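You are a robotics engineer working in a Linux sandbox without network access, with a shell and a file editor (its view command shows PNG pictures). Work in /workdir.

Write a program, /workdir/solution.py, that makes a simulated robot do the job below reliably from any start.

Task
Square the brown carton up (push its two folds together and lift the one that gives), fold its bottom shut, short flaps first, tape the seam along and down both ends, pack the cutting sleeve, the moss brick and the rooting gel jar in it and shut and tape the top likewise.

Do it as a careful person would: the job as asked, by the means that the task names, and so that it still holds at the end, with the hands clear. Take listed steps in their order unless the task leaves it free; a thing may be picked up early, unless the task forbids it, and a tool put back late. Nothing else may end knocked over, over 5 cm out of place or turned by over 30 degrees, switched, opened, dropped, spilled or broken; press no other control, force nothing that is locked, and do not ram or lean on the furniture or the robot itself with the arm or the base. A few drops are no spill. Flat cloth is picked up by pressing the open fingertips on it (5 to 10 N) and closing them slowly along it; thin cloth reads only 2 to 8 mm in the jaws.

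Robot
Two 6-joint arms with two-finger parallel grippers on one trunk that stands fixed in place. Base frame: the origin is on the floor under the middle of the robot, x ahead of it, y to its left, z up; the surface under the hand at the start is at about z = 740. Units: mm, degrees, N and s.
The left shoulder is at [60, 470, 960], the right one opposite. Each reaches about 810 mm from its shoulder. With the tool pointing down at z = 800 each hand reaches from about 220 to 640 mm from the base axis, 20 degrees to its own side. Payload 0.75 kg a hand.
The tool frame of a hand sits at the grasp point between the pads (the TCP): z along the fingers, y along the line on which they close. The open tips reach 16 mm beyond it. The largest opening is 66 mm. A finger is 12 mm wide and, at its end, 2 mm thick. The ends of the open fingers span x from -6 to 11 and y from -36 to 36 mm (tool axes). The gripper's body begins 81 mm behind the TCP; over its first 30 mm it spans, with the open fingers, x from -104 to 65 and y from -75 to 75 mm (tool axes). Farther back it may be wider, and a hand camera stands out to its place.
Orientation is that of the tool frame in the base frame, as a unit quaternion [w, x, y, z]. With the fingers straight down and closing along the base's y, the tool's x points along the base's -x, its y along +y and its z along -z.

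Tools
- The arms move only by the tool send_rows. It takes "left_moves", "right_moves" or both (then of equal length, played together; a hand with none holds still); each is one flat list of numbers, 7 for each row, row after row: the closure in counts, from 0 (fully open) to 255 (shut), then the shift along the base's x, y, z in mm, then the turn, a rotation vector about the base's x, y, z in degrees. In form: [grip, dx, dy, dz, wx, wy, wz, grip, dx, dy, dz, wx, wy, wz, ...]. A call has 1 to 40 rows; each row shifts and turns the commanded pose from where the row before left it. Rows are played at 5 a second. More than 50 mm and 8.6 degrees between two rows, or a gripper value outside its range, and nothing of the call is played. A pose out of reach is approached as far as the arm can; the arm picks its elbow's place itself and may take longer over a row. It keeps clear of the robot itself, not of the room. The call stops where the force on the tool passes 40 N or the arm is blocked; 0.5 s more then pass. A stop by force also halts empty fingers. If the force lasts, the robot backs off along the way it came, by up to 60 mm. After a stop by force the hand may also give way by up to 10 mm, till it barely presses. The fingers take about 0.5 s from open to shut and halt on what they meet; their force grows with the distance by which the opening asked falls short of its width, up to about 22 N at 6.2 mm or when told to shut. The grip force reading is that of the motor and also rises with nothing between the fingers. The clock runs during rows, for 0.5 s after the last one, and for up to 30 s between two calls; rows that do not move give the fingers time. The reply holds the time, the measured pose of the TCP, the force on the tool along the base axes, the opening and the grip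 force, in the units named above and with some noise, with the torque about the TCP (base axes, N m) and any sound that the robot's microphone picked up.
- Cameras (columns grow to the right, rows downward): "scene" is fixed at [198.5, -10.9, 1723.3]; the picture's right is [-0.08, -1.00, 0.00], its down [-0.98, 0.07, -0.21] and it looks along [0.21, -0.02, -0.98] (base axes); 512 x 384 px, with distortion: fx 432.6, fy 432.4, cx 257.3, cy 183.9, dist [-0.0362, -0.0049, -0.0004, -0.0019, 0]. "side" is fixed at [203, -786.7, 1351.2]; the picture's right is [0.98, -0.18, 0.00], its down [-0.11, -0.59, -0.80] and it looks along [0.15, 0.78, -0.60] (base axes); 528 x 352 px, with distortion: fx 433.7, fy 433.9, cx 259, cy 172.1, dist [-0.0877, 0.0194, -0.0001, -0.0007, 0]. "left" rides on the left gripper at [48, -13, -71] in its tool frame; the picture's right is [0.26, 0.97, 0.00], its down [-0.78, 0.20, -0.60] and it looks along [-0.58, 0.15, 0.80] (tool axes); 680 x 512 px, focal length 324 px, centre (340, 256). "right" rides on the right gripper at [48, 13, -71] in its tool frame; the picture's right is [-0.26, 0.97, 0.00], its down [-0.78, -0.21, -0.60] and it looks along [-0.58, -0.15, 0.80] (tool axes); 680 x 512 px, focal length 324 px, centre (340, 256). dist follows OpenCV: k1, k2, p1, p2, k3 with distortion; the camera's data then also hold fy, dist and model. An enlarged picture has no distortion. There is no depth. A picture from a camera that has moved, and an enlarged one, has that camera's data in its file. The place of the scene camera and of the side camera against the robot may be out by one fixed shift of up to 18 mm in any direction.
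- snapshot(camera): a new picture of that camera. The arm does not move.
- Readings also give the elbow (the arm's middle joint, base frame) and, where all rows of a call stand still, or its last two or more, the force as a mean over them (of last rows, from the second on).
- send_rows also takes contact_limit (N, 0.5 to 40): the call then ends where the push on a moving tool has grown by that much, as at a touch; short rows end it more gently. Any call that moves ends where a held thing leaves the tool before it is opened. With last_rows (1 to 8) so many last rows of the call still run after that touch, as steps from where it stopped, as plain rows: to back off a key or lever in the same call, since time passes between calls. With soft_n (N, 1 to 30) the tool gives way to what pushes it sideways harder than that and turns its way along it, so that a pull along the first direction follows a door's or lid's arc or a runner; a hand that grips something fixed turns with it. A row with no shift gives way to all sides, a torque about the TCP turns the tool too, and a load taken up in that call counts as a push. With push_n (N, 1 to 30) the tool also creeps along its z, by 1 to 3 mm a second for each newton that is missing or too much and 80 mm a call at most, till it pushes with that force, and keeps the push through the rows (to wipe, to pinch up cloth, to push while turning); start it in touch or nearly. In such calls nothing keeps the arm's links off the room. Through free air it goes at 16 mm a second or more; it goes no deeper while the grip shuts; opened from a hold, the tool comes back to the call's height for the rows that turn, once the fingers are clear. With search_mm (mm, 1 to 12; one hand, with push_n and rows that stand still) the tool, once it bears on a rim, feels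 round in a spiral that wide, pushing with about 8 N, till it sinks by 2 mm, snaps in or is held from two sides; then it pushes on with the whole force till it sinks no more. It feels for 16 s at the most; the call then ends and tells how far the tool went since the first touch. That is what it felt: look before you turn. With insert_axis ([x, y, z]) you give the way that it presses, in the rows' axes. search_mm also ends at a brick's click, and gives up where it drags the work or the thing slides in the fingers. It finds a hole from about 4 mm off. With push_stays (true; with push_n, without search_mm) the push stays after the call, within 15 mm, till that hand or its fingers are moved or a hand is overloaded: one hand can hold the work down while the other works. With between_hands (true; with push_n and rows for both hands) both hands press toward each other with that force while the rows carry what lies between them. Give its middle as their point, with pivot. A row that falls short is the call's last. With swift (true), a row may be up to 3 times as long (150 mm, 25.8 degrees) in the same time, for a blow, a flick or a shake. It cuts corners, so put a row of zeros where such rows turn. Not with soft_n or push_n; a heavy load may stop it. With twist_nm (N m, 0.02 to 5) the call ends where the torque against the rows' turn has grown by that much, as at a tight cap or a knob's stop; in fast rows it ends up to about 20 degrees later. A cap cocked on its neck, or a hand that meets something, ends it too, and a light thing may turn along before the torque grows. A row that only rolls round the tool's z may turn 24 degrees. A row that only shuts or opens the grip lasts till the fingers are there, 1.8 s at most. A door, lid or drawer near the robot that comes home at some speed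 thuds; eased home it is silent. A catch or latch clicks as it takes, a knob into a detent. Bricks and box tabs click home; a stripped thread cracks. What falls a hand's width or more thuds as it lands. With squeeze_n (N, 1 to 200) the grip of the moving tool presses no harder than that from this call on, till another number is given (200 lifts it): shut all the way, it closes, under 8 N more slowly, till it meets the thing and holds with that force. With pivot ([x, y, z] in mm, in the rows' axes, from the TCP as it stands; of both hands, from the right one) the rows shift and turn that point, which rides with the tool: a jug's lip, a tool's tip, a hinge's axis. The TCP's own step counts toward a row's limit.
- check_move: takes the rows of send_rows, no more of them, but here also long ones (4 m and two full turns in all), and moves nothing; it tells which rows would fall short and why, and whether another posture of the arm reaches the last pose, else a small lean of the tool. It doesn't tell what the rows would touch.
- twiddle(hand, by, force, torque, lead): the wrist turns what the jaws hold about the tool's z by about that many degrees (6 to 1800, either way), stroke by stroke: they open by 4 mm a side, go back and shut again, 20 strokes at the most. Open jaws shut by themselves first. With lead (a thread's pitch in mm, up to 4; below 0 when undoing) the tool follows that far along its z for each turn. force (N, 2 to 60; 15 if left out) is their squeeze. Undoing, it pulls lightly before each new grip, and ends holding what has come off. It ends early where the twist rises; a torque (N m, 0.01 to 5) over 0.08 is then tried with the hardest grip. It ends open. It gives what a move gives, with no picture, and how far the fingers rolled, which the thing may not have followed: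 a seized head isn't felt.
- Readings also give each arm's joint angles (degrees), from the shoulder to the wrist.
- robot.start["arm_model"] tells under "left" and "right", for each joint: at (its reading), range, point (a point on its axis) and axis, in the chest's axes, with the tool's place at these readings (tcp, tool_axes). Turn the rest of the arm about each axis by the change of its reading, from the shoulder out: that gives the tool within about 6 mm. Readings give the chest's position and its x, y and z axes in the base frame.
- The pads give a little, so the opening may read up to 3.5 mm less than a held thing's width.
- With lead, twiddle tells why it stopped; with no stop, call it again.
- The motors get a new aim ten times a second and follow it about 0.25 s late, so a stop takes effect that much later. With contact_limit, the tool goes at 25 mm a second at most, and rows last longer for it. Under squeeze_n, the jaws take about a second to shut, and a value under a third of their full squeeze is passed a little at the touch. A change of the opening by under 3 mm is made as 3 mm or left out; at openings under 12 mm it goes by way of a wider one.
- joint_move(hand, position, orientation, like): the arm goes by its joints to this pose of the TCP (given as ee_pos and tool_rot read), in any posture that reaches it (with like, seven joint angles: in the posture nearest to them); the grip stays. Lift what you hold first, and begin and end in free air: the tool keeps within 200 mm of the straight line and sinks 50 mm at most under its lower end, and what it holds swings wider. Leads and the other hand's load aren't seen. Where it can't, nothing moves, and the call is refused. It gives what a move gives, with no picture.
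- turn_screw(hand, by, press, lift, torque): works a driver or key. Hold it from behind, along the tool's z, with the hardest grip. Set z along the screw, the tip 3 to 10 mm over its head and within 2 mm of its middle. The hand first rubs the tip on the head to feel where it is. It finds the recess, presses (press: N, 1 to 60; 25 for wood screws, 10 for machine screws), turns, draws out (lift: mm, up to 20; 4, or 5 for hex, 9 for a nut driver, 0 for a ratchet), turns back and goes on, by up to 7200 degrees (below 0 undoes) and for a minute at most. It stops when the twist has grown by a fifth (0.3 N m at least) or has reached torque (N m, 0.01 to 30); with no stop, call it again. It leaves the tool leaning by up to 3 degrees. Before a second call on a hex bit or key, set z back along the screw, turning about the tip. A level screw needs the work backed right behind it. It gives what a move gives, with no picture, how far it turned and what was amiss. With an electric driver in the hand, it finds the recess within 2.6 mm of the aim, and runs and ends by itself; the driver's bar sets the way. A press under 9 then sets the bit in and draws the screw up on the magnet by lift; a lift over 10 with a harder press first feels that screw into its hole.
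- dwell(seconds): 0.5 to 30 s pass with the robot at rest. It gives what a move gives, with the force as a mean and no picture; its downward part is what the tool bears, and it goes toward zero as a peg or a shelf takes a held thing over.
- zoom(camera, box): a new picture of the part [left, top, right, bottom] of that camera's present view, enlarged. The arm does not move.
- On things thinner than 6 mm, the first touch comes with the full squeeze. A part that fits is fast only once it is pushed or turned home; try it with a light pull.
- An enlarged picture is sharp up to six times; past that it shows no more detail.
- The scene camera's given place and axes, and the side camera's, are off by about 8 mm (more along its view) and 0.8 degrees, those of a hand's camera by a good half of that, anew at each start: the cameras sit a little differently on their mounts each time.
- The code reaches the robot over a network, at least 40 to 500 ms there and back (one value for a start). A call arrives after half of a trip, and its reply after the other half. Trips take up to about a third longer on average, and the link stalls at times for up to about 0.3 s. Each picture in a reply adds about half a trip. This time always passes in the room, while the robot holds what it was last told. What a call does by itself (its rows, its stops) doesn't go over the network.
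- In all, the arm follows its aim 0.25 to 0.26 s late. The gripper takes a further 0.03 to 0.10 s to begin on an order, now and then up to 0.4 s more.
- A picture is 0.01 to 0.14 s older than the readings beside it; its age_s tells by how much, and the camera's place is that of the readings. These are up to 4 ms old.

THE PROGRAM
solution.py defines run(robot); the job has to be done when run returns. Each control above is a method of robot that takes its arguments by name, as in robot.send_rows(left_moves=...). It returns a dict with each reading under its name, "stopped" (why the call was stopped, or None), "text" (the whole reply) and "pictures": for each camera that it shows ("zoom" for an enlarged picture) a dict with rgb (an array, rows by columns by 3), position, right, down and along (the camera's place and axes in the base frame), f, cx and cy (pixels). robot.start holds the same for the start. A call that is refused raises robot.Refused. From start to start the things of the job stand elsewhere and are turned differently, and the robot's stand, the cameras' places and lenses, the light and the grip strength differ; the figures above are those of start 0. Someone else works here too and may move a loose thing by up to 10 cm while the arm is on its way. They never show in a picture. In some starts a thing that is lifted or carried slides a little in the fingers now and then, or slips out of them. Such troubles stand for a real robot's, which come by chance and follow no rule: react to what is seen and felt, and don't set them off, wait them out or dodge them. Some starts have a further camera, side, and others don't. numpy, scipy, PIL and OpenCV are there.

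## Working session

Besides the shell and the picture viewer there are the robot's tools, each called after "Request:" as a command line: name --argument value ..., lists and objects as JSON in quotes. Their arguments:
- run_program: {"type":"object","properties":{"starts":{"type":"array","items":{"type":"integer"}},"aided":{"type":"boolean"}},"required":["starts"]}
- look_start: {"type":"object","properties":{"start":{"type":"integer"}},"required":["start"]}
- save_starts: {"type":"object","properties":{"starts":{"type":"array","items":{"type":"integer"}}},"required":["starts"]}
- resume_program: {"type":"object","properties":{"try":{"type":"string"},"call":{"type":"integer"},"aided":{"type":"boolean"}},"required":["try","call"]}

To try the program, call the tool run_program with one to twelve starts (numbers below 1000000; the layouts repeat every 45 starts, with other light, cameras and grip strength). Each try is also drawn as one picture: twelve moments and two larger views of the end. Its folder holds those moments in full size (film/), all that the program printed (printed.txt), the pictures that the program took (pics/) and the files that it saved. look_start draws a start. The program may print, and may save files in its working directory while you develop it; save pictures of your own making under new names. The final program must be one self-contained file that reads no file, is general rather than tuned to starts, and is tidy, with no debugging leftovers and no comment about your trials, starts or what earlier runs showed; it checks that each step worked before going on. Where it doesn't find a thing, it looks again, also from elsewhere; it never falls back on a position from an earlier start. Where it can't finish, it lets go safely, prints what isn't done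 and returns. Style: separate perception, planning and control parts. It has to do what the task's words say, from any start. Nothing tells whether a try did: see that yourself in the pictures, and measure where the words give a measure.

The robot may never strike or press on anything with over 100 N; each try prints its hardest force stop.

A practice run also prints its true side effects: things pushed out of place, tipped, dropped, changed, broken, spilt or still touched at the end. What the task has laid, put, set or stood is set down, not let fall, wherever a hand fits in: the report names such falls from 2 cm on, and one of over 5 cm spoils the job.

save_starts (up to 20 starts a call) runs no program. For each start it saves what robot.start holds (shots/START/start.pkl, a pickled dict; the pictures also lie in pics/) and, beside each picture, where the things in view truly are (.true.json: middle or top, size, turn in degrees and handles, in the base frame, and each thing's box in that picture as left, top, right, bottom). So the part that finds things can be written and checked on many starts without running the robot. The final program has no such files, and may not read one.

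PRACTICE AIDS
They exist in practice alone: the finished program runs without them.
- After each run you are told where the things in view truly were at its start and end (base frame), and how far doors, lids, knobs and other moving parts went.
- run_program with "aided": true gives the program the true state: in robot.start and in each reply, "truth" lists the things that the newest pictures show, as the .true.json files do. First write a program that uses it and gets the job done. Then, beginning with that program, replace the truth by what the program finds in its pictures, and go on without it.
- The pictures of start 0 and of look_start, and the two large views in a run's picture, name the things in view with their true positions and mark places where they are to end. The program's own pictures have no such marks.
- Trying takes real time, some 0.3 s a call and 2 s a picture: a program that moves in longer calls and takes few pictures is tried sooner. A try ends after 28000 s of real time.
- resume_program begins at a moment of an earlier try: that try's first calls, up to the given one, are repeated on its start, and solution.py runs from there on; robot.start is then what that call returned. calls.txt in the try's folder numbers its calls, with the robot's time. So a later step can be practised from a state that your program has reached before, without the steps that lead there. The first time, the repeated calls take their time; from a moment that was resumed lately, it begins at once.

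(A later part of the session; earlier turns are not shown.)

```bash
cd /workdir; cat prog/60_rig.py prog/50_motion.py
```

```text
# ======================================================================================
# Control
# ======================================================================================

class Drive:
    """Turns wanted joint angles into rows, allowing for the soft joints' sag and friction."""

    SAG = vec(0, 1.6, 0.6, 1.7, 1.0, 0)
    FRICTION = vec(0.14, 0.38, 0.34, 0.16, 0.21, 0.19)

    def __init__(self, arm, q):
        self.arm, self.goal, self.grip = arm, q, OPEN
        self.drift = np.zeros(6)
        self.told = arm.nominal(q - self.SAG * arm.levers(q))

    def step(self, q):
        """The shift and turn to command so that the arm comes to rest at `q`."""
        self.drift = np.clip(self.drift + (q - self.goal) / 0.15, -1, 1)
        levers = self.arm.levers(q)
        friction = self.FRICTION + vec(0, 0.71 * abs(levers[1]), 0, 0, 0, 0)
        p, R = self.arm.nominal(q - self.SAG * levers + friction * self.drift)
        row = np.r_[p - self.told[0], rotation_vector(R @ self.told[1].T)]
        self.goal, self.told = q, (p, R)
        return row

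    def halt(self, q, grip, passed=()):
        """Note what a stop has left the arm told: the pose at `q`, or the nearest one on the rows `passed`."""
        here = self.arm.nominal(q)
        line = [(p + (p1 - p) * t, rotation(rotation_vector(R1 @ R.T) * t) @ R)
                for (p, R), (p1, R1) in zip(passed, passed[1:]) for t in np.linspace(0, 1, 11)]
        self.goal, self.grip = q, grip
        self.told = min(line, key=lambda on: norm(on[0] - here[0]) + norm(rotation_vector(on[1] @ here[1].T)), default=here)

    def lag(self, q):
        """The shift and turn by which the tool, at readings `q`, is off its goal."""
        (p, R), (goal_p, goal_R) = self.arm.nominal(q), self.arm.nominal(self.goal)
        return p - goal_p, rotation_vector(R @ goal_R.T)

    def allow_for(self, q):
        """Take the present lag for an error of the command, to be made up by the next step."""
        shift, turn = self.lag(q)
        self.told = self.told[0] + shift, rotation(turn) @ self.told[1]
        self.drift = np.clip(self.drift + (self.goal - q) / 0.15, -1, 1)


class Rig:
    """Both arms with their grippers and cameras. All poses are true ones."""

    def __init__(self, robot):
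        self.robot, self.reply = robot, robot.start
        self.arms = {hand: Arm(hand, robot.start) for hand in HANDS}
        self.drives = {hand: Drive(arm, self.q(hand)) for hand, arm in self.arms.items()}
        self.whites = {hand: [] for hand in HANDS}
        self.room = Room()
        self.heard, self.laden = [], set()

    def q(self, hand):
        return self.arms[hand].reading(self.reply)

    def opening(self, hand):
        return self.reply[hand + "_gripper_width"]

    def pose(self, hand):
        return self.arms[hand].pose(self.q(hand))

    def goal(self, hand):
        return Way(*self.arms[hand].pose(self.drives[hand].goal), self.drives[hand].grip)

    def lag(self, hand):
        """How far the tool stands off where it was sent; it grows with the push against it."""
        return self.pose(hand)[0] - self.goal(hand).p

    def balls(self, hand):
        centres, radii = self.arms[hand].balls(self.q(hand)[None], self.opening(hand))
        return centres[0], radii

    def gauge(self, hand, grip=None, ignore=(), alone=False):
        opening = self.opening(hand) if grip is None else opening_of(grip)
        return self.room.gauge(self.arms[hand], opening, None if alone else self.balls(OTHER[hand]), ignore)

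    def play(self, tracks, hold=0, retries=4, **options):
        """Send rows of joint angles and grip; raises Stopped if the robot ends them early."""
        rows, numbers = {hand: [] for hand in tracks}, []
        trail = {hand: [self.drives[hand].told] for hand in tracks}
        for number, points in enumerate(zip(*tracks.values())):
            steps = [self.drives[hand].step(point[:6]) for hand, point in zip(tracks, points)]
            parts = int(max(max(norm(step[:3]) / 48, norm(step[3:]) / 8.4) for step in steps)) + 1
            numbers += [number] * parts
            for hand, point, step in zip(tracks, points, steps):
                self.drives[hand].grip = float(np.clip(point[6], OPEN, SHUT))
                rows[hand] += [[self.drives[hand].grip, *(step / parts).tolist()]] * parts
                trail[hand] += [self.drives[hand].told] * parts
        numbers += numbers[-1:] * hold
        for hand in tracks:
            rows[hand] += [[self.drives[hand].grip] + [0.0] * 6] * hold
        for first in range(0, len(numbers), 40):
            moves = {hand + "_moves": sum(rows[hand][first:first + 40], []) for hand in tracks}
            self.reply = self.robot.send_rows(**moves, **options)
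            self.heard += re.findall(r"rip|snap|thud", " ".join(re.findall(r"heard.*", self.reply["text"])))
            reason = self.reply["stopped"]
            if reason:
                named = re.search(r"row (\d+)", reason)
                last = int(np.clip(first + (int(named.group(1)) if named else 40), 1, len(numbers))) - 1
                for hand in tracks:
                    passed = trail[hand][max(0, last - 6):last + 2] if "row's line" in reason else []
                    self.drives[hand].halt(self.q(hand), rows[hand][last][0], passed)
                if "left the tool" not in reason:
                    raise Stopped(reason)
                if self.laden & set(tracks) or not retries:
                    self.laden -= set(tracks)
                    raise Stopped(reason)
                rest = {hand: track[min(numbers[last] + 1, len(track) - 1):] for hand, track in tracks.items()}
                return self.play(rest, min(hold, max(0, len(numbers) - last - 2)), retries - 1, **options)

    def move(self, ways, step=25.0, turn=6.0, **options):
        """Move the hands named in `ways` together, in straight lines through their waypoints."""
        self.play(joint_tracks(self.arms, {hand: self.goal(hand) for hand in ways}, ways, step, turn), **options)

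    def go(self, hand, *way, **options):
        self.move({hand: way}, **options)

    def shift(self, hand, by, **options):
        self.go(hand, self.goal(hand).shifted(by), **options)

    def set_grip(self, hand, grip, hold=3, **options):
        self.play({hand: [np.r_[self.drives[hand].goal, grip]]}, hold, **options)

    def wait(self, seconds):
        self.reply = self.robot.dwell(seconds=seconds)

    def settle(self, *hands):
        """Make up for what the hands, in free air, have fallen short."""
        for _ in range(3):
            lags = {hand: self.drives[hand].lag(self.q(hand)) for hand in hands}
            off = [hand for hand, (shift, turn) in lags.items() if norm(shift) > 1.2 or norm(turn) > 0.7]
            if not off:
                return
            for hand in off:
                self.drives[hand].allow_for(self.q(hand))
            self.play({hand: [np.r_[self.drives[hand].goal, self.drives[hand].grip]] for hand in off})
        for hand in hands:
            if norm(self.lag(hand)) > 8:
                self.stay(hand)
                raise Setback(f"the {hand} hand does not get to where it is sent")

    def stay(self, hand):
        """Tell an arm to be where it is, whatever it has made of the rows before."""
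        with contextlib.suppress(self.robot.Refused):
            self.reply = self.robot.joint_move(hand=hand, position=list(self.reply[hand + "_ee_pos"]),
                                               orientation=list(self.reply[hand + "_tool_rot"]),
                                               like=list(self.reply[hand + "_joint angles"]))
        self.drives[hand].halt(self.q(hand), self.drives[hand].grip)

    def travel(self, hand, goal, grip=None, ignore=()):
        """Take one hand to a posture or a waypoint by a way that touches nothing."""
        arm, drive = self.arms[hand], self.drives[hand]
        if isinstance(goal, Way):
            goal, grip = arm.joints(goal.p, goal.R), goal.grip
        grip = drive.grip if grip is None else grip
        path = plan_travel(arm, drive.goal, goal, self.gauge(hand, min(grip, drive.grip), ignore))
        track = [np.vstack([joint_line(a, b, 40), b][:1 + (stride(a, b) > 15)]) for a, b in zip(path, path[1:])]
        self.play({hand: [np.r_[q, grip] for q in np.vstack(track)]})
        shift, turn = drive.lag(self.q(hand))
        if norm(shift) > 15 or norm(turn) > 4:
            self.settle(hand)

    def approach(self, ways):
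        """Bring the hands to their first waypoints, having made sure that they can follow the others."""
        if not reachable(self.arms, ways):
            raise Unreachable("the arms cannot follow the plan")
        for hand, way in ways.items():
            self.travel(hand, way[0])
        self.settle(*ways)

    def rest(self, *hands):
        for hand in hands or HANDS:
            if stride(self.drives[hand].goal, rest_posture(self.arms[hand])) > 40 or self.drives[hand].grip != OPEN:
                self.travel(hand, rest_posture(self.arms[hand]), OPEN)

    def back_off(self, hand):
        """Open a hand and draw it out of whatever it is in."""
        p, R, _ = self.goal(hand)
        self.set_grip(hand, min(self.drives[hand].grip, grip_for(self.opening(hand) + 12)), squeeze_n=200)
        for way in (-R[:, 2] * 90, up(40) - R[:, 2] * 40, up(60), -R[:, 2] * 30):
            if reachable(self.arms, {hand: [Way(p, R), Way(p + way)]}):
                return self.shift(hand, way, step=10)

    def view(self, hand, alone=False):
        picture = self.robot.snapshot(camera=hand)["pictures"][hand]
        view = View(picture, self.arms[hand], self.q(hand), self.opening(hand), () if alone else self.balls(OTHER[hand]))
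        if np.isfinite(view.white).all() and "unknown" in self.room.things:
            self.whites[hand].append(view.white)
        view.white = self.white(hand)
        view.mark_floor(self.room.edges)
        return view

    def white(self, hand):
        return np.median(self.whites[hand] or [np.log([190.0] * 3)], axis=0)

    def look(self, hand, target, azimuth, elevation, distance):
        """A view of `target` from about the given side."""
        clearance = self.gauge(hand, OPEN)
        self.travel(hand, plan_look(self.arms[hand], clearance, target, azimuth, elevation, distance), OPEN)
        return self.view(hand)


# ======================================================================================
# Planning: free space, ways through it, and places to look from
# ======================================================================================

class Way(namedtuple("Way", "p R grip", defaults=(None, None, None))):
    """A waypoint of a tool; what is left out stays as it was."""

    def after(self, last):
        return Way(*(old if new is None else new for new, old in zip(self, last)))

    def shifted(self, by):
        return self._replace(p=self.p + by)


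def fingertip(point, R, grip=SHUT, finger=0):
    """The waypoint that puts the tips' middle, or the tip on the side `finger`, at `point`."""
    return Way(point - R @ vec(0, finger * opening_of(grip) / 2, TIP), R, grip)


def aim(azimuth, tilt):
    """The tool leaning to point toward `azimuth`, with its body's bulky side that way and its jaws across."""
    return Rz(azimuth) @ Ry(-tilt) @ DOWN


def inward(hand, yaw, tilt):
    """The tool leaning to point toward the other hand, its jaws in the plane of the lean."""
    return Rz(yaw) @ Rx(-tilt * SIDE[hand]) @ DOWN


def opening_of(grip):
    return JAW * (1 - grip / SHUT)


def grip_for(opening):
    return float(np.clip(SHUT * (1 - opening / JAW), OPEN, SHUT))


def joint_tracks(arms, starts, ways, step, turn):
    """Straight lines through each hand's waypoints, in step, as rows of joint angles and grip."""
    last, tracks = dict(starts), {hand: [] for hand in ways}
    for i in range(max(map(len, ways.values()))):
        ends = {hand: way[min(i, len(way) - 1)].after(last[hand]) for hand, way in ways.items()}
        turns = {hand: rotation_vector(end.R @ last[hand].R.T) for hand, end in ends.items()}
        count = int(max(max(norm(end.p - last[hand].p) / step, norm(turns[hand]) / turn)
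                        for hand, end in ends.items()) - 1e-6) + 1
        for hand, end in ends.items():
            p, R, grip = last[hand]
            for share in np.arange(1, count + 1) / count:
                q = arms[hand].joints(p + (end.p - p) * share, rotation(turns[hand] * share) @ R)
                tracks[hand].append(np.r_[q, grip + (end.grip - grip) * share])
        last.update(ends)
    tracks = {hand: np.array(track) for hand, track in tracks.items()}
    for hand, track in tracks.items():
        if np.abs(np.diff(track[:, :6], axis=0)).max(initial=0) > 45:
            raise Unreachable(f"the {hand} wrist would have to swing round")
    return tracks


def reachable(arms, ways):
    """Whether the arms can follow these waypoints."""
    try:
        joint_tracks(arms, {hand: way[0].after(Way(grip=OPEN)) for hand, way in ways.items()}, ways, 40, 15)
    except Unreachable:
        return False
    return True


class Room:
    """What the arms keep clear of."""

    def __init__(self):
        self.edges = [Bound(vec(200, 0, TABLE), 180)]
        self.things = {
            "table": block((-500, -1500, 0), (1500, 1500, TABLE)),
            "trunk": block((-500, -700, 0), (200, 700, 830)) + block((-500, -60, 0), (-120, 60, 1800)),
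            "back": block((585, -1500, 0), (1500, 1500, 1010)) + block((640, -1500, 0), (1500, 1500, 1800)),
            "unknown": block((0, -1500, 0), (1500, 1500, TABLE + 70)),
        }

    def furnish(self, near, left, foot):
        """Replace the cautious guesses by the table's edges and the leaflet, which leans back from its foot."""
        self.edges = [near, left]
        del self.things["unknown"]
        leaflet = block((0, -225, 0), (200, 225, 340)).placed(foot.middle, Rz(foot.facing) @ Ry(30))
        self.things["back"] = leaflet + block((660, -1500, 1050), (1500, 1500, 1800))
        self.things["clutter"] = block((foot.middle[0] + 40, -1500, 0), (1500, 1500, 830))

    def gauge(self, arm, opening, other_arm=None, ignore=()):
        """A function that gives the clearance of each of the arm's parts, in each of some postures."""
        boxes = sum((boxes for name, boxes in self.things.items() if name not in ignore), Boxes())

        def clearance(q):
            centres, radii = arm.balls(np.atleast_2d(q)[:, :6], opening)
            gap = boxes.distance(centres)
            if other_arm is not None:
                apart = norm(centres[:, :, None] - other_arm[0], axis=3) - other_arm[1]
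                gap = np.minimum(gap, apart.min(2) - 15)
            return gap - radii

        return clearance

    def obstacle(self, arm, ways, ignore):
        """The name of the thing that the arm would run into at some waypoints, if any; slim fingers may pass close by a good."""
        centres, radii = arm.balls(np.array([arm.joints(way.p, way.R) for way in ways]), opening_of(ways[0].grip))
        gap, name = min(((boxes.distance(centres) - radii).min() + 11 * (name in Good.SIZES), name)
                        for name, boxes in self.things.items() if name not in ignore)
        return name if gap < 6 else None


LEVER = vec(9, 9, 7, 3.5, 3.5, 2)


def stride(a, b):
    """Roughly how far, in mm, the hand's parts move between two postures."""
    return norm((b - a) * LEVER, axis=-1)


def strain(q):
    """By how many degrees in all the joints are beyond the range in which the arm follows well."""
    return np.abs(q - np.clip(q, Arm.EASY_LOW, Arm.EASY_HIGH)).sum()


def joint_line(a, b, step):
    return np.linspace(a, b, int(stride(a, b) / step) + 2)[1:]


def plan_escape(arm, q, clearance, margin):
    """Postures that lead from `q` the shortest way to where the arm has room."""
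    path, probes = [q], np.vstack([np.diag(4 / LEVER), np.diag(-4 / LEVER)])

    def crowding(postures):
        return (np.maximum(margin - clearance(postures), 0) ** 2).sum(1)

    while len(path) < 10 and crowding(path[-1])[0] > 30:
        ahead, behind = crowding(path[-1] + probes).reshape(2, 6)
        step = np.clip(path[-1] + 12 * unit(behind - ahead) / LEVER, arm.LOW, arm.HIGH)
        if crowding(step)[0] > 0.97 * crowding(path[-1])[0]:
            break
        path.append(step)
    return path


def plan_travel(arm, start, goal, clearance, margin=30.0):
    """Postures from `start` to `goal` between which the joints can move straight."""
    out, back = (plan_escape(arm, q, clearance, margin + 8) for q in (start, goal))
    return out[:-1] + plan_crossing(arm, out[-1], back[-1], clearance, margin) + back[-2::-1]


def plan_crossing(arm, start, goal, clearance, margin):
    """A way between two postures on which no part of the arm comes nearer to anything than at its ends, or than `margin`."""
    ends = [(q, clearance(q)[0] - 3) for q in (start, goal)]

    def free(a, b):
        line = joint_line(a, b, 20)
        needed = np.minimum(*(gaps + 0.08 * stride(q, line)[:, None] for q, gaps in ends))
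        return (clearance(line) >= np.minimum(needed, margin)).all()

    if free(start, goal):
        return [start, goal]
    random = np.random.default_rng(0)
    trees = [[[start]], [[goal]]]
    low, high = np.min([start, goal, arm.EASY_LOW], axis=0), np.max([start, goal, arm.EASY_HIGH], axis=0)
    for attempt in range(600):
        tree, other = trees[attempt % 2], trees[1 - attempt % 2]
        aim = start + (goal - start) * random.random() + random.normal(size=6) * vec(20, 20, 20, 30, 25, 30)
        branch = min(tree, key=lambda path: stride(path[-1], aim))
        reach = min(1.0, random.uniform(60, 350) / stride(branch[-1], aim))
        node = np.clip(branch[-1] + (aim - branch[-1]) * reach, low, high)
        if not free(branch[-1], node):
            continue
        tree.append(branch + [node])
        link = min(other, key=lambda path: stride(path[-1], node))
        if free(node, link[-1]):
            path = tree[-1] + link[::-1]
            return shortened(path[::-1] if attempt % 2 else path, free)
    raise Unreachable(f"no free way for the {arm.hand} arm")


def shortened(path, free):
    short, i = [path[0]], 0
    while i < len(path) - 1:
        i = next(j for j in range(len(path) - 1, i, -1) if j == i + 1 or free(path[i], path[j]))
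        short.append(path[i])
    return short


def rest_posture(arm):
    return arm.joints(vec(330, SIDE[arm.hand] * 430, 1090), DOWN)


def posture_looking(arm, target, offset, roll, spot=(0.0, -0.4)):
    """The posture with the camera at `target + offset` that shows the target at a picture spot."""
    eye, axes = arm.mount()
    sight = unit(-offset)
    R = frame(sight, [-1, 0, 0]) @ Rz(roll) @ frame(axes @ vec(*spot, 1), [1, 0, 0]).T
    return arm.joints(target + offset - R @ eye, R)


def plan_look(arm, clearance, target, azimuth, elevation, distance):
    """A roomy posture from which the camera sees `target` from about the given side."""
    rest, options = rest_posture(arm), []
    for da, de, scale, roll in itertools.product((0, -20, 20), (0, -10, 10), (1, 0.85, 1.15), range(-120, 121, 30)):
        try:
            q = posture_looking(arm, target, heading(azimuth + da, elevation + de) * distance * scale, roll)
        except Unreachable:
            continue
        options.append((abs(da) + 2 * abs(de) + 120 * abs(scale - 1) + 0.15 * np.abs(q - rest)[3:].sum() + strain(q), q))
    for _, q in sorted(options, key=lambda option: option[0]):
        if clearance(q).min() > 35:
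            return q
    raise Unreachable(f"the {arm.hand} camera finds no place to look from")


def plan_calibration(arm, clearance, target, start, random, count=14):
    """Postures that look at `target` and differ in every joint, in a short order of visit."""
    options = []
    for _ in range(4000):
        offset = heading(random.uniform(0, 360), random.uniform(35, 88)) * random.uniform(270, 430)
        try:
            q = posture_looking(arm, target, offset, random.uniform(-130, 130), random.uniform((-0.3, -0.5), (0.3, -0.2)))
        except Unreachable:
            continue
        if not strain(q) and clearance(q).min() > 55:
            options.append(q)
        if len(options) >= 150:
            break
    chosen, scale = [start], np.std(options, axis=0)
    for _ in range(count):
        chosen.append(max(options, key=lambda q: norm((q - chosen) / scale, axis=1).min()))
    for i in range(1, count):
        chosen[i:] = sorted(chosen[i:], key=lambda q: stride(q, chosen[i - 1]))
    return chosen[1:]
```

```bash
cd /workdir; cat dev/harness.py dev/lib.py dev/t_mc.py go.sh; ls runs/113_start38; tail -30 runs/113_start38/log.txt | cut -c1-300
```

```text
# ---------------- dev harness
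import os, sys, pickle, time, traceback, base64
np.set_printoptions(precision=1, suppress=True, linewidth=200)
_log=None
def print(*a):
    global _log
    if os.path.exists('.link'):
        if _log is None: _log=open('log.txt','a',buffering=1)
        _log.write(' '.join(str(x) for x in a)+'\n')
    else: sys.stdout.write(' '.join(str(x) for x in a)+'\n')
class Spy:
    def __init__(s,r,n=0): s.r=r; s.n=n; s.start=r.start; s.Refused=r.Refused; s.truth={}; s.fresh={}; s.upd(r.start)
    def upd(s,r):
        if r.get('truth'): s.fresh={t['name'].replace('brown carton ',''):t for t in r['truth']}; s.truth.update(s.fresh)
    def __getattr__(s,k):
        f=getattr(s.r,k)
        def g(**kw):
            if k=='send_rows' and DROP and DROP[0] in DROP[2].laden and DROP[0]+'_moves' in kw:
                key=DROP[0]+'_moves'; n=len(kw[key])//7
                if n>=DROP[1]:
                    m=DROP[1]; kw[key]=kw[key][:7*m]+[0]*7*2+[255,0,0,0,0,0,0]; kw[key]=kw[key][-280:]; r=dict(f(**kw)); s.n+=1
                    r['stopped']=f'stopped in row {m} ({DROP[0]} hand): the held thing left the tool; INJECTED'; print(f'[{s.n}] DROPPED at',DROP[2].pose(DROP[0])[0].round(),'->',np.round(r[DROP[0]+'_ee_pos'])); DROP.clear(); return r
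                DROP[1]-=n
            r=f(**kw); s.n+=1; s.upd(r)
            if r.get('stopped'): print(f'[{s.n}] STOPPED',r['stopped'][:200])
            if 'thud' in r['text']: print(f'[{s.n}] thud')
            return r
        return g
SPY=None
DROP=[]
RESUMES=[]
def vdump(v): return dict(rgb=cv2.imencode('.png',v.rgb)[1],hidden=cv2.imencode('.png',v.hidden)[1],floor=cv2.imencode('.png',v.floor.astype(np.uint8))[1],**{k:x for k,x in v.__dict__.items() if k not in('rgb','image','hidden','arm','floor')},arm=v.arm.__dict__)
def keep(name,views,**more): pickle.dump(dict(views=[vdump(v) for v in views],truth=SPY.truth,**more),open(f'k_{name}.pkl','wb'))
def plain(o):
    if isinstance(o,dict): return {k:plain(v) for k,v in o.items()}
    if isinstance(o,list): return [plain(v) for v in o]
    if isinstance(o,tuple): return ('@nt',type(o).__name__,[plain(v) for v in o]) if hasattr(o,'_fields') else tuple(plain(v) for v in o)
    if isinstance(o,Arm) and plain.short: return ('@arm',o.hand)
    if type(o).__name__ in globals() and globals()[type(o).__name__] is type(o): return ('@obj',type(o).__name__,plain({k:v for k,v in o.__dict__.items() if k not in('robot','reply','rig')}))
    return o
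def unplain(o,arms):
    if isinstance(o,dict): return {k:unplain(v,arms) for k,v in o.items()}
    if isinstance(o,list): return [unplain(v,arms) for v in o]
    if isinstance(o,tuple):
        if o and isinstance(o[0],str) and o[0]=='@nt': return globals()[o[1]](*unplain(o[2],arms))
        if o and isinstance(o[0],str) and o[0]=='@arm': return arms[o[1]]
        if o and isinstance(o[0],str) and o[0]=='@obj': x=object.__new__(globals()[o[1]]); x.__dict__.update(unplain(o[2],arms)); return x
        return tuple(unplain(v,arms) for v in o)
    return o
def save(job,tag,done):
    plain.short=False; A=plain(job.rig.arms); plain.short=True
    pickle.dump(dict(arms=A,rig=plain(job.rig),job=plain(job),n=SPY.n,done=done,truth=SPY.truth,gauge=GAUGE),open(f'st_{tag}.pkl','wb'))
def truth_line(all=False):
    o=[]
    for n,t in sorted(SPY.fresh.items()):
        if n.endswith("wall") or "leaflet" in n: continue
        if "now" in t:
            if abs(t['now'])>=0.5: o.append(''.join(w[0] if w not in('back','bottom') else w[:2] for w in n.split())+f"={t['now']:.0f}")
        elif 'yaw' in t and 'centre' in t and 'tilt' in t: o.append(f"{n.split()[-1]}{[int(x) for x in t['centre']]} y{t['yaw']:.0f} t{t['tilt']:.0f}")
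    return ' '.join(o)
def peek(tag=''):
    SPY.snapshot(camera='scene'); print(f'[{SPY.n}]',tag,'| TRUE',truth_line())
def lags(rig,*a): print(f'[{SPY.n}]',*a,*[f"{h[0]} lag {rig.lag(h)} w {rig.opening(h)}" for h in HANDS])
GAUGE=[]
def gauge(job=None):
    if not GAUGE:
        t=SPY.truth['brown carton']; GAUGE.extend((vec(*t['centre'][:2],0),job.carton.place*(1,1,0),job.carton.yaw-t['yaw'])); print('gauge',GAUGE[1]-GAUGE[0],round(GAUGE[2],1))
    a,b,w=GAUGE; return lambda p:Rz(w)@(vec(*p)-a)+b
def true_carton(like):
    """the truth as a Carton numbered like `like`"""
    T=SPY.fresh; g=gauge(); t=T.get('brown carton')
    if t is None or (like.lying and like.upper[0]>45): return None
    p=g(t['centre'])
    if like.lying: return like.changed(x=p[0],y=p[1],z=p[2]+1.75,yaw=t['yaw']+GAUGE[2],shear=T.get('left wall',T.get('right wall',{'now':np.nan}))['now'])
    if abs(t['tilt']-90)>20: return None
    yaw=like.yaw+wrap(t['yaw']+GAUGE[2]-like.yaw,180); s=np.sign((like.centre-p)@heading(yaw+90)); c=p+s*(heading(yaw+like.shear)*75+heading(yaw+90)*1.75)
    U=np.full(4,np.nan); D=U.copy()
    for n,f in T.items():
        if 'flap' in n:
            l=(g(f['pivot'])-c)@Rz(yaw); i=(0 if l[1]<0 else 2) if n.split()[0] in('front','back') else (1 if l[0]>0 else 3); (U if l[2]>0 else D)[i]=f['now']
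    return like.changed(x=c[0],y=c[1],z=c[2],yaw=yaw,upper=U,lower=D)
def true_held(p,R):
    t=SPY.truth['red tape gun']; g=gauge(); c=g(t['centre'])
    d=unit(c-g(t['handles'][0])); z=unit(np.cross(d,R[:,1])); G=np.c_[d,np.cross(z,d),z]@Rz(-10.9); return Gun(R.T@(c+G@vec(-81.3,-17.9,0)-p),R.T@G)
def aided(): return bool(SPY.truth) and bool(GAUGE)
def after(owner,name):
    def deco(log):
        f=owner[name] if isinstance(owner,dict) else getattr(owner,name)
        def g(*a,**k):
            r=f(*a,**k)
            try: log(r,*a,**k)
            except Exception as e: print('log error',name,repr(e))
            return r
        owner.__setitem__(name,g) if isinstance(owner,dict) else setattr(owner,name,g)
    return deco
def before(owner,name):
    f=getattr(owner,name)
    def g(self,*a,**k):
        print(f'[{SPY.n}] >',name,*[x for x in a if isinstance(x,(str,int,float))]); return f(self,*a,**k)
    setattr(owner,name,g)
for _n in 'put_aside stow slide_flat turn roll fold_short_flaps fold_flaps lift_gun return_gun tape_half stand_up open_up recover'.split(): before(Job,_n)
G=globals()
@after(G,'locate_carton')
def _(r,views,guesses):
    carton,share=r; t=None
    if aided(): SPY.snapshot(camera='scene'); t=true_carton(carton)
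    keep(f'o{SPY.n}',views,guesses=[(g.lying,g.state) for g in guesses],true=None if t is None else (t.lying,t.state),est=(carton.lying,carton.state))
    if t is None: print(f'[{SPY.n}] EST',int(carton.lying),carton.state[[0,1,2,3,6]],carton.upper,round(share,2),truth_line() if aided() else ''); return
    e=(carton.state-t.state)[[0,1,2,3,6]]; f=carton.upper-t.upper
    print(f'[{SPY.n}] EST',int(carton.lying),carton.state[[0,1,2,3,6]],carton.upper,round(share,2),*(('ERR',e,f) if np.abs(e).max()>3 or np.nanmax(np.abs(f))>4 else ()))
@after(G,'has_moved')
def _(r,views,carton):
    keep(f'h{SPY.n}',views,guess=(carton.lying,carton.state),said=r)
    if r: print(f'[{SPY.n}] MOVED')
@after(G,'find_good')
def _(r,name,size,views,middle,reach,screens=None):
    good,score=r; t=SPY.truth.get(name) or next((v for k,v in SPY.truth.items() if name in k),None)
    keep(f'f{SPY.n}_{name.split()[-1]}',views,args=(name,size,middle,reach),screens=None if screens is None else list(screens))
    print(f'[{SPY.n}]',name.split()[-1],good.place,round(good.yaw,1),round(score,2),*(('err',(good.place-gauge()(t['centre']))[:2],round(wrap(good.yaw-t['yaw']-GAUGE[2],180),1),'z',t['centre'][2],'tilt',t['tilt']) if aided() and t else ()))
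@after(G,'fit_gun')
def _(r,views,guess=None,free=False):
    gun,score=r; t=SPY.truth.get('red tape gun'); keep(f'u{SPY.n}',views)
    if gun is None: return print('no gun')
    print(f'[{SPY.n}] gun',gun.p,gun.angles,round(score,2),*(('err',gun.at(vec(81.3,17.9,0))-gauge()(t['centre'])) if aided() and t else ()))
@after(G,'find_held_gun')
def _(r,view,tool,guess):
    held,score=r; H=None
    if aided(): SPY.snapshot(camera='scene'); H=true_held(*tool)
    keep(f'g{SPY.n}',[view],held=None if H is None else tuple(H),tool=tool,guess=tuple(guess))
    print(f'[{SPY.n}] held',held.p,held.at(Gun.ROLLER),round(score,2),*(('true',H.p,H.at(Gun.ROLLER)) if H else ()))
@after(G,'bare_length')
def _(r,view,carton,side):
    keep(f'b{SPY.n}',[view],carton=(carton.lying,carton.state),side=side); print(f'[{SPY.n}] bare',r)
@after(Job,'observe')
def _(r,job):
    if not job.rig.laden: save(job,f'c{SPY.n}',STEP[0])
STEP=[0]
TRACE=[0]
@after(Rig,'play')
def _(r,rig,tracks,*a,**k):
    for h in tracks:
        d=rig.q(h)-rig.drives[h].goal
        if np.abs(d).max()>6: print(f'[{SPY.n}] OFF',h,'q',rig.q(h).round(),'goal',rig.drives[h].goal.round())
    if TRACE[0]:
        line=' '.join(f"{h[0]} p{rig.goal(h).p.round().astype(int)} lag{rig.lag(h).round().astype(int)} F{np.round(rig.reply[h+'_wrist_force']).astype(int)} w{rig.opening(h):.0f}" for h in tracks)+' '+','.join(sorted(set(rig.heard))); rig.heard.clear()
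        if TRACE[0]>1 and SPY.truth:
            SPY.snapshot(camera='scene'); t=SPY.truth['brown carton']; w=SPY.fresh.get('left wall',SPY.fresh.get('right wall',{'now':np.nan}))['now']
            line+=f" | {gauge()(t['centre']).round().astype(int)} y{t['yaw']:.0f} t{t['tilt']:.0f} s{w:.0f}"
        print(f'[{SPY.n}]',line)
def run(robot):
    global SPY,T0
    T0=time.time(); R=min(RESUMES,key=lambda r:abs(r['time']-robot.start['time_s']),default=None); SPY=Spy(robot,R['n'] if R else 0); done=0
    if R:
        arms=unplain(R['arms'],None); job=unplain(R['job'],arms); job.rig=job.scene.rig=unplain(R['rig'],arms); job.rig.robot=SPY; job.rig.reply=robot.start
        job.__dict__.setdefault('gun_astray',False); job.gun_home=job.gun_home or job.scene.gun; done=R['done']; SPY.truth={**R['truth'],**SPY.truth} if SPY.truth or robot.start.get('truth') is not None else {}; GAUGE.extend(R['gauge'])
    else: job=Job(SPY)
    try:
        if 'experiment' in globals() and R: return experiment(job)
        for i,(name,what) in enumerate(Job.STEPS):
            if i<done: continue
            STEP[0]=i; print('##',what,'call',SPY.n,'t',round(time.time()-T0),'robot t',job.rig.reply.get('time_s'))
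            getattr(job,name)()
            if i==0 and SPY.truth: gauge(job)
            save(job,f'{i:02d}',i+1)
            if i==globals().get('UNTIL'): break
        else: job.rig.rest(); print('## ALL DONE call',SPY.n,'t',round(time.time()-T0))
        if 'experiment' in globals(): experiment(job)
    except Exception:
        print("## FAILED\n"+"\n".join(l for l in traceback.format_exc().splitlines() if "~~" not in l and "^^" not in l)[-700:]); peek('error')
import sys,pickle,time,glob,os; sys.path.insert(0,'/workdir/dev')
from prog import *
np.set_printoptions(precision=1,suppress=True,linewidth=200)
def load(run,name):
    d=pickle.load(open(f'/workdir/runs/{run}/k_{name}.pkl','rb')); V=[]
    for e in d['views']:
        v=object.__new__(View); v.__dict__.update(e); v.rgb=cv2.imdecode(e['rgb'],1); v.hidden=cv2.imdecode(e['hidden'],0); v.image=cv2.GaussianBlur(v.rgb.astype(np.float32),(0,0),0.7)
        v.floor=cv2.imdecode(e['floor'],0)>0 if 'floor' in e else v.hidden>9
        v.arm=object.__new__(Arm); v.arm.__dict__.update(e['arm']); V.append(v)
    d['views']=V; return V,d
def show(ims,cols=3,scale=1.0,out='/workdir/view/a.png'):
    ims=[cv2.resize(np.clip(i,0,255).astype(np.uint8),None,fx=scale,fy=scale,interpolation=cv2.INTER_AREA if scale<1 else cv2.INTER_CUBIC) for i in ims]; ims=[i[:,:,::-1] if i.ndim==3 else np.dstack([i]*3) for i in ims]
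    h=max(i.shape[0] for i in ims); w=max(i.shape[1] for i in ims); M=np.zeros((-(-len(ims)//cols)*h,cols*w,3),np.uint8)
    for k,i in enumerate(ims): M[k//cols*h:k//cols*h+i.shape[0],k%cols*w:k%cols*w+i.shape[1]]=i
    cv2.imwrite(out,M)
def dots(im,uv,col=(0,0,255),r=1):
    for u in np.reshape(uv,(-1,2)):
        if np.abs(u).max()<5000: cv2.circle(im,(int(u[0]*16+.5),int(u[1]*16+.5)),int(r*16),col,-1,cv2.LINE_AA,4)
    return im
import json
def state(path):
    "arms, rig dict and job dict of a checkpoint"
    src=open('/workdir/dev/harness.py').read(); import prog; ns=dict(vars(prog)); exec(src[src.index('def unplain'):src.index('def save(')],ns)
    R=pickle.load(open('/workdir/runs/'+path,'rb')); arms=ns['unplain'](R['arms'],None); job=ns['unplain'](R['job'],arms); job.rig=job.scene.rig=ns['unplain'](R['rig'],arms); job.truth=R['truth']
    job.rig.reply={**{h+'_joint angles':np.insert(d.goal,2,0) for h,d in job.rig.drives.items()},**{h+'_gripper_width':opening_of(d.grip) for h,d in job.rig.drives.items()}}
    return job
def picview(job,f,opening=66):
    j=json.load(open(f[:-4]+'.json')); h='left' if 'left' in f.split('/')[-1] else 'right'; arm=job.rig.arms[h]
    R=frame(j['along'],j['right'])@arm.eye_axes.T; q=arm.solve(vec(*j['position'])-R@arm.eye,R)
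    v=View(dict(rgb=cv2.imread(f)[:,:,::-1].copy(),**j),arm,q,opening,([],[])); v.white=job.rig.white(h); return v
def overlay(v,carton,col=(0,0,255)):
    im=v.rgb.copy(); e=visible_edges(carton.boxes(),v,6); return dots(im,e.pixel,col,1.2)
"planning only: goods displaced at random; reports dead ends and modelled collisions"
from lib import *
import prog,sys
rng=np.random.default_rng(int(sys.argv[1])); N=int(sys.argv[2]); LOG=[]; S={}
def play(self,tracks,hold=0,**o):
    for h,t in tracks.items():
        t=np.array(t)
        if h=='left' and not S.get('inside'):
            for k,b in self.room.things.items():
                if k in('table','gun','clutter'): continue
                c,r=self.arms[h].balls(t[:,:6],opening_of(t[-1,6]) if t[-1,6]<250 else 45); g=(b.distance(c)-r).min()
                if g<(-6 if k in Good.SIZES else 0) and k!=S.get('name'): LOG.append(f'HIT {k.split()[-1]} {g:.0f}')
        self.drives[h].goal=t[-1,:6]; self.drives[h].grip=t[-1,6]; self.reply[h+'_joint angles']=np.insert(t[-1,:6],2,0)
        self.reply[h+'_gripper_width']=S['w'] if t[-1,6]==SHUT else opening_of(t[-1,6])
Rig.play=play; Rig.settle=lambda *a:None; Rig.view=lambda *a,**k:None; prog.has_moved=lambda *a:False
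def confirm(self,good): S['w']=good.size[1]-1; S['name']=good.name; return self.note(good)
Scene.confirm=confirm; Scene.seek_good=lambda self,n:self.note(self.goods[n]); Job.observe=lambda s:s.carton
def bring(self,yaw,place=None,about=False):
    if norm((self.carton.place-place)[:2])>18:
        ways,goal=plan_turn(self.carton,place,yaw); self.rig.approach(ways); LOG.append('bring'); self.scene.note(goal)
        for h,w in ways.items(): q=self.rig.arms[h].joints(w[-1].p,w[-1].R); self.rig.drives[h].goal=q; self.rig.reply[h+'_joint angles']=np.insert(q,2,0)
        self.scene.carton_views(goal)
Job.bring=bring
pa=Job.put_aside
def put(self,n,f=False): LOG.append('aside '+n.split()[-1]); return pa(self,n,f)
Job.put_aside=put
Scene.shows_packed=lambda self,n:not self.on_table(n)
go=Rig.go
def go2(self,h,*w,**o):
    S['inside']=o.get('step') in(8,) or (o.get('step')==15 and len(w)>3); return go(self,h,*w,**o)
Rig.go=go2
prog.print=lambda *a:LOG.append(str(a[0])[:90])
runs=sorted(glob.glob('/workdir/runs/111_start*')+glob.glob('/workdir/runs/107_start*')); runs=[r for r in runs if os.path.exists(r+'/st_05.pkl')]
bad=0
for i in range(N):
    run=rng.choice(runs).split('/')[-1]; phase=rng.integers(2); job=state(run+('/st_05.pkl' if phase else '/st_00.pkl')); scene=job.scene; LOG.clear(); S.update(w=40,name=None)
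    k=rng.integers(3); names=list(Good.SIZES); name=names[k]
    if phase:
        scene.note(Carton.upright(*(scene.site+PACKING_OFFSET)[:2],90))
        for n in names[:k]: del scene.goods[n],job.rig.room.things[n]
    for _ in range(200):
        g=scene.goods[name]; g=g._replace(place=g.place+heading(rng.uniform(0,360))*rng.uniform(40,100),yaw=g.yaw+rng.uniform(-15,15))
        pts=g.place+up(5)+np.array([(x,y,0) for x in np.linspace(-1,1,9) for y in np.linspace(-1,1,5)])*g.size/2@Rz(g.yaw).T
        if min(b.distance(pts).min() for n,b in job.rig.room.things.items() if n not in('table',name,'clutter'))>8 and min(b.room(pts).min() for b in scene.bounds)>5: break
    scene.note(g); t0=time.time()
    try:
        if phase:
            for n in names[k:]:
                job.attempt('pack',lambda:job.stow(n),lambda:scene.shows_packed(n),8); del scene.goods[n]
        else: job.make_room()
    except (GiveUp,Setback) as e: LOG.append('GIVEUP '+str(e))
    if any(w in ' '.join(LOG) for w in('HIT','GIVE','Trying')):
        bad+=1; print(run,phase,name.split()[-1],g.place[:2].round(),round(g.yaw),'foot',scene.bounds[2].middle[0],'left',scene.bounds[1].middle[1],[x for j,x in enumerate(LOG) if x not in LOG[:j]][:8],flush=True)
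print('bad',bad,'of',N)
#!/bin/bash
# go.sh [-s state.pkl] [-u until] [exp.py] : dev build of solution.py
cd /workdir; dev/build.sh; cat dev/prog.py dev/harness.py > solution.py
while [ -n "$1" ]; do case $1 in
 -s) python - "$2" >> solution.py <<'P'
import sys,base64,pickle
b=open(sys.argv[1],'rb').read(); import os; n=pickle.loads(b)['n']; t=[float(l.split()[1]) for l in open(os.path.dirname(sys.argv[1])+'/calls.txt') if l.split()[0]==str(n)][0]
print("RESUMES.append(dict(pickle.loads(base64.b64decode(%r)),time=%r))"%(base64.b64encode(b),t)); sys.stderr.write('%s: resume at call %d\n'%(sys.argv[1],n))
P
 shift;;
 -u) echo "UNTIL=$2" >> solution.py; shift;;
 *) cat $1 >> solution.py;;
esac; shift; done
python -m pyflakes dev/prog.py 2>/dev/null; python -c "import ast;ast.parse(open('solution.py').read())"
calls.txt
film
film.png
k_f115_sleeve.pkl
k_f119_sleeve.pkl
k_f84_brick.pkl
k_f84_jar.pkl
k_f84_sleeve.pkl
k_f99_sleeve.pkl
k_o128.pkl
k_o137.pkl
k_o146.pkl
k_o155.pkl
k_o164.pkl
k_o173.pkl
k_o182.pkl
k_o191.pkl
k_o200.pkl
k_o71.pkl
k_u89.pkl
k_u95.pkl
log.txt
pics
printed.txt
solution.py
st_00.pkl
st_c128.pkl
st_c137.pkl
st_c146.pkl
st_c155.pkl
st_c164.pkl
st_c173.pkl
st_c182.pkl
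st_c191.pkl
st_c200.pkl
[155] > put_aside moss brick
Trying to put the goods aside: the moss brick lies out of reach.
[155] > recover
[164] EST 1 [ 367.3 -155.8  743.7  -90.     2. ] [0.1 0.  0.1 0.5] 0.98
[164] > put_aside moss brick
Trying to put the goods aside: the moss brick lies out of reach.
[164] > recover
[173] EST 1 [ 367.6 -156.6  744.5  -90.     2. ] [ 0.2  0.  -0.2  0.3] 0.97
[173] > put_aside moss brick
Trying to put the goods aside: the moss brick lies out of reach.
[173] > recover
[182] EST 1 [ 367.9 -156.   743.4  -90.     1.9] [-0.3  0.  -0.4  0. ] 0.97
[182] > put_aside moss brick
Trying to put the goods aside: the moss brick lies out of reach.
[182] > recover
[191] EST 1 [ 367.8 -156.6  743.6  -90.     1.9] [-0.2  0.  -0.1  0.2] 0.96
[191] > put_aside moss brick
Trying to put the goods aside: the moss brick lies out of reach.
[191] > recover
[200] EST 1 [ 367.5 -155.9  743.3  -90.     2. ] [-0.   0.   0.   0.3] 0.97
## FAILED
Traceback (most recent call last):
  File "solution.py", line 2694, in run
    getattr(job,name)()
  File "solution.py", line 2250, in make_room
    self.attempt("put the goods aside", lambda: self.put_aside(misplaced()[0]), lambda: not misplaced(), 10)
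  File "solution.py", line 2136, in attempt
    raise GiveUp(f"could not {what}")
<run_path>.GiveUp: could not put the goods aside
[201] error | TRUE carton[372, -159, 742] y-91 t0 sleeve[487, 244, 759] y0 t0 brick[412, 131, 756] y-89 t0 gun[384, -584, 769] y11 t0 jar[311, 109, 760] y-94 t0
```

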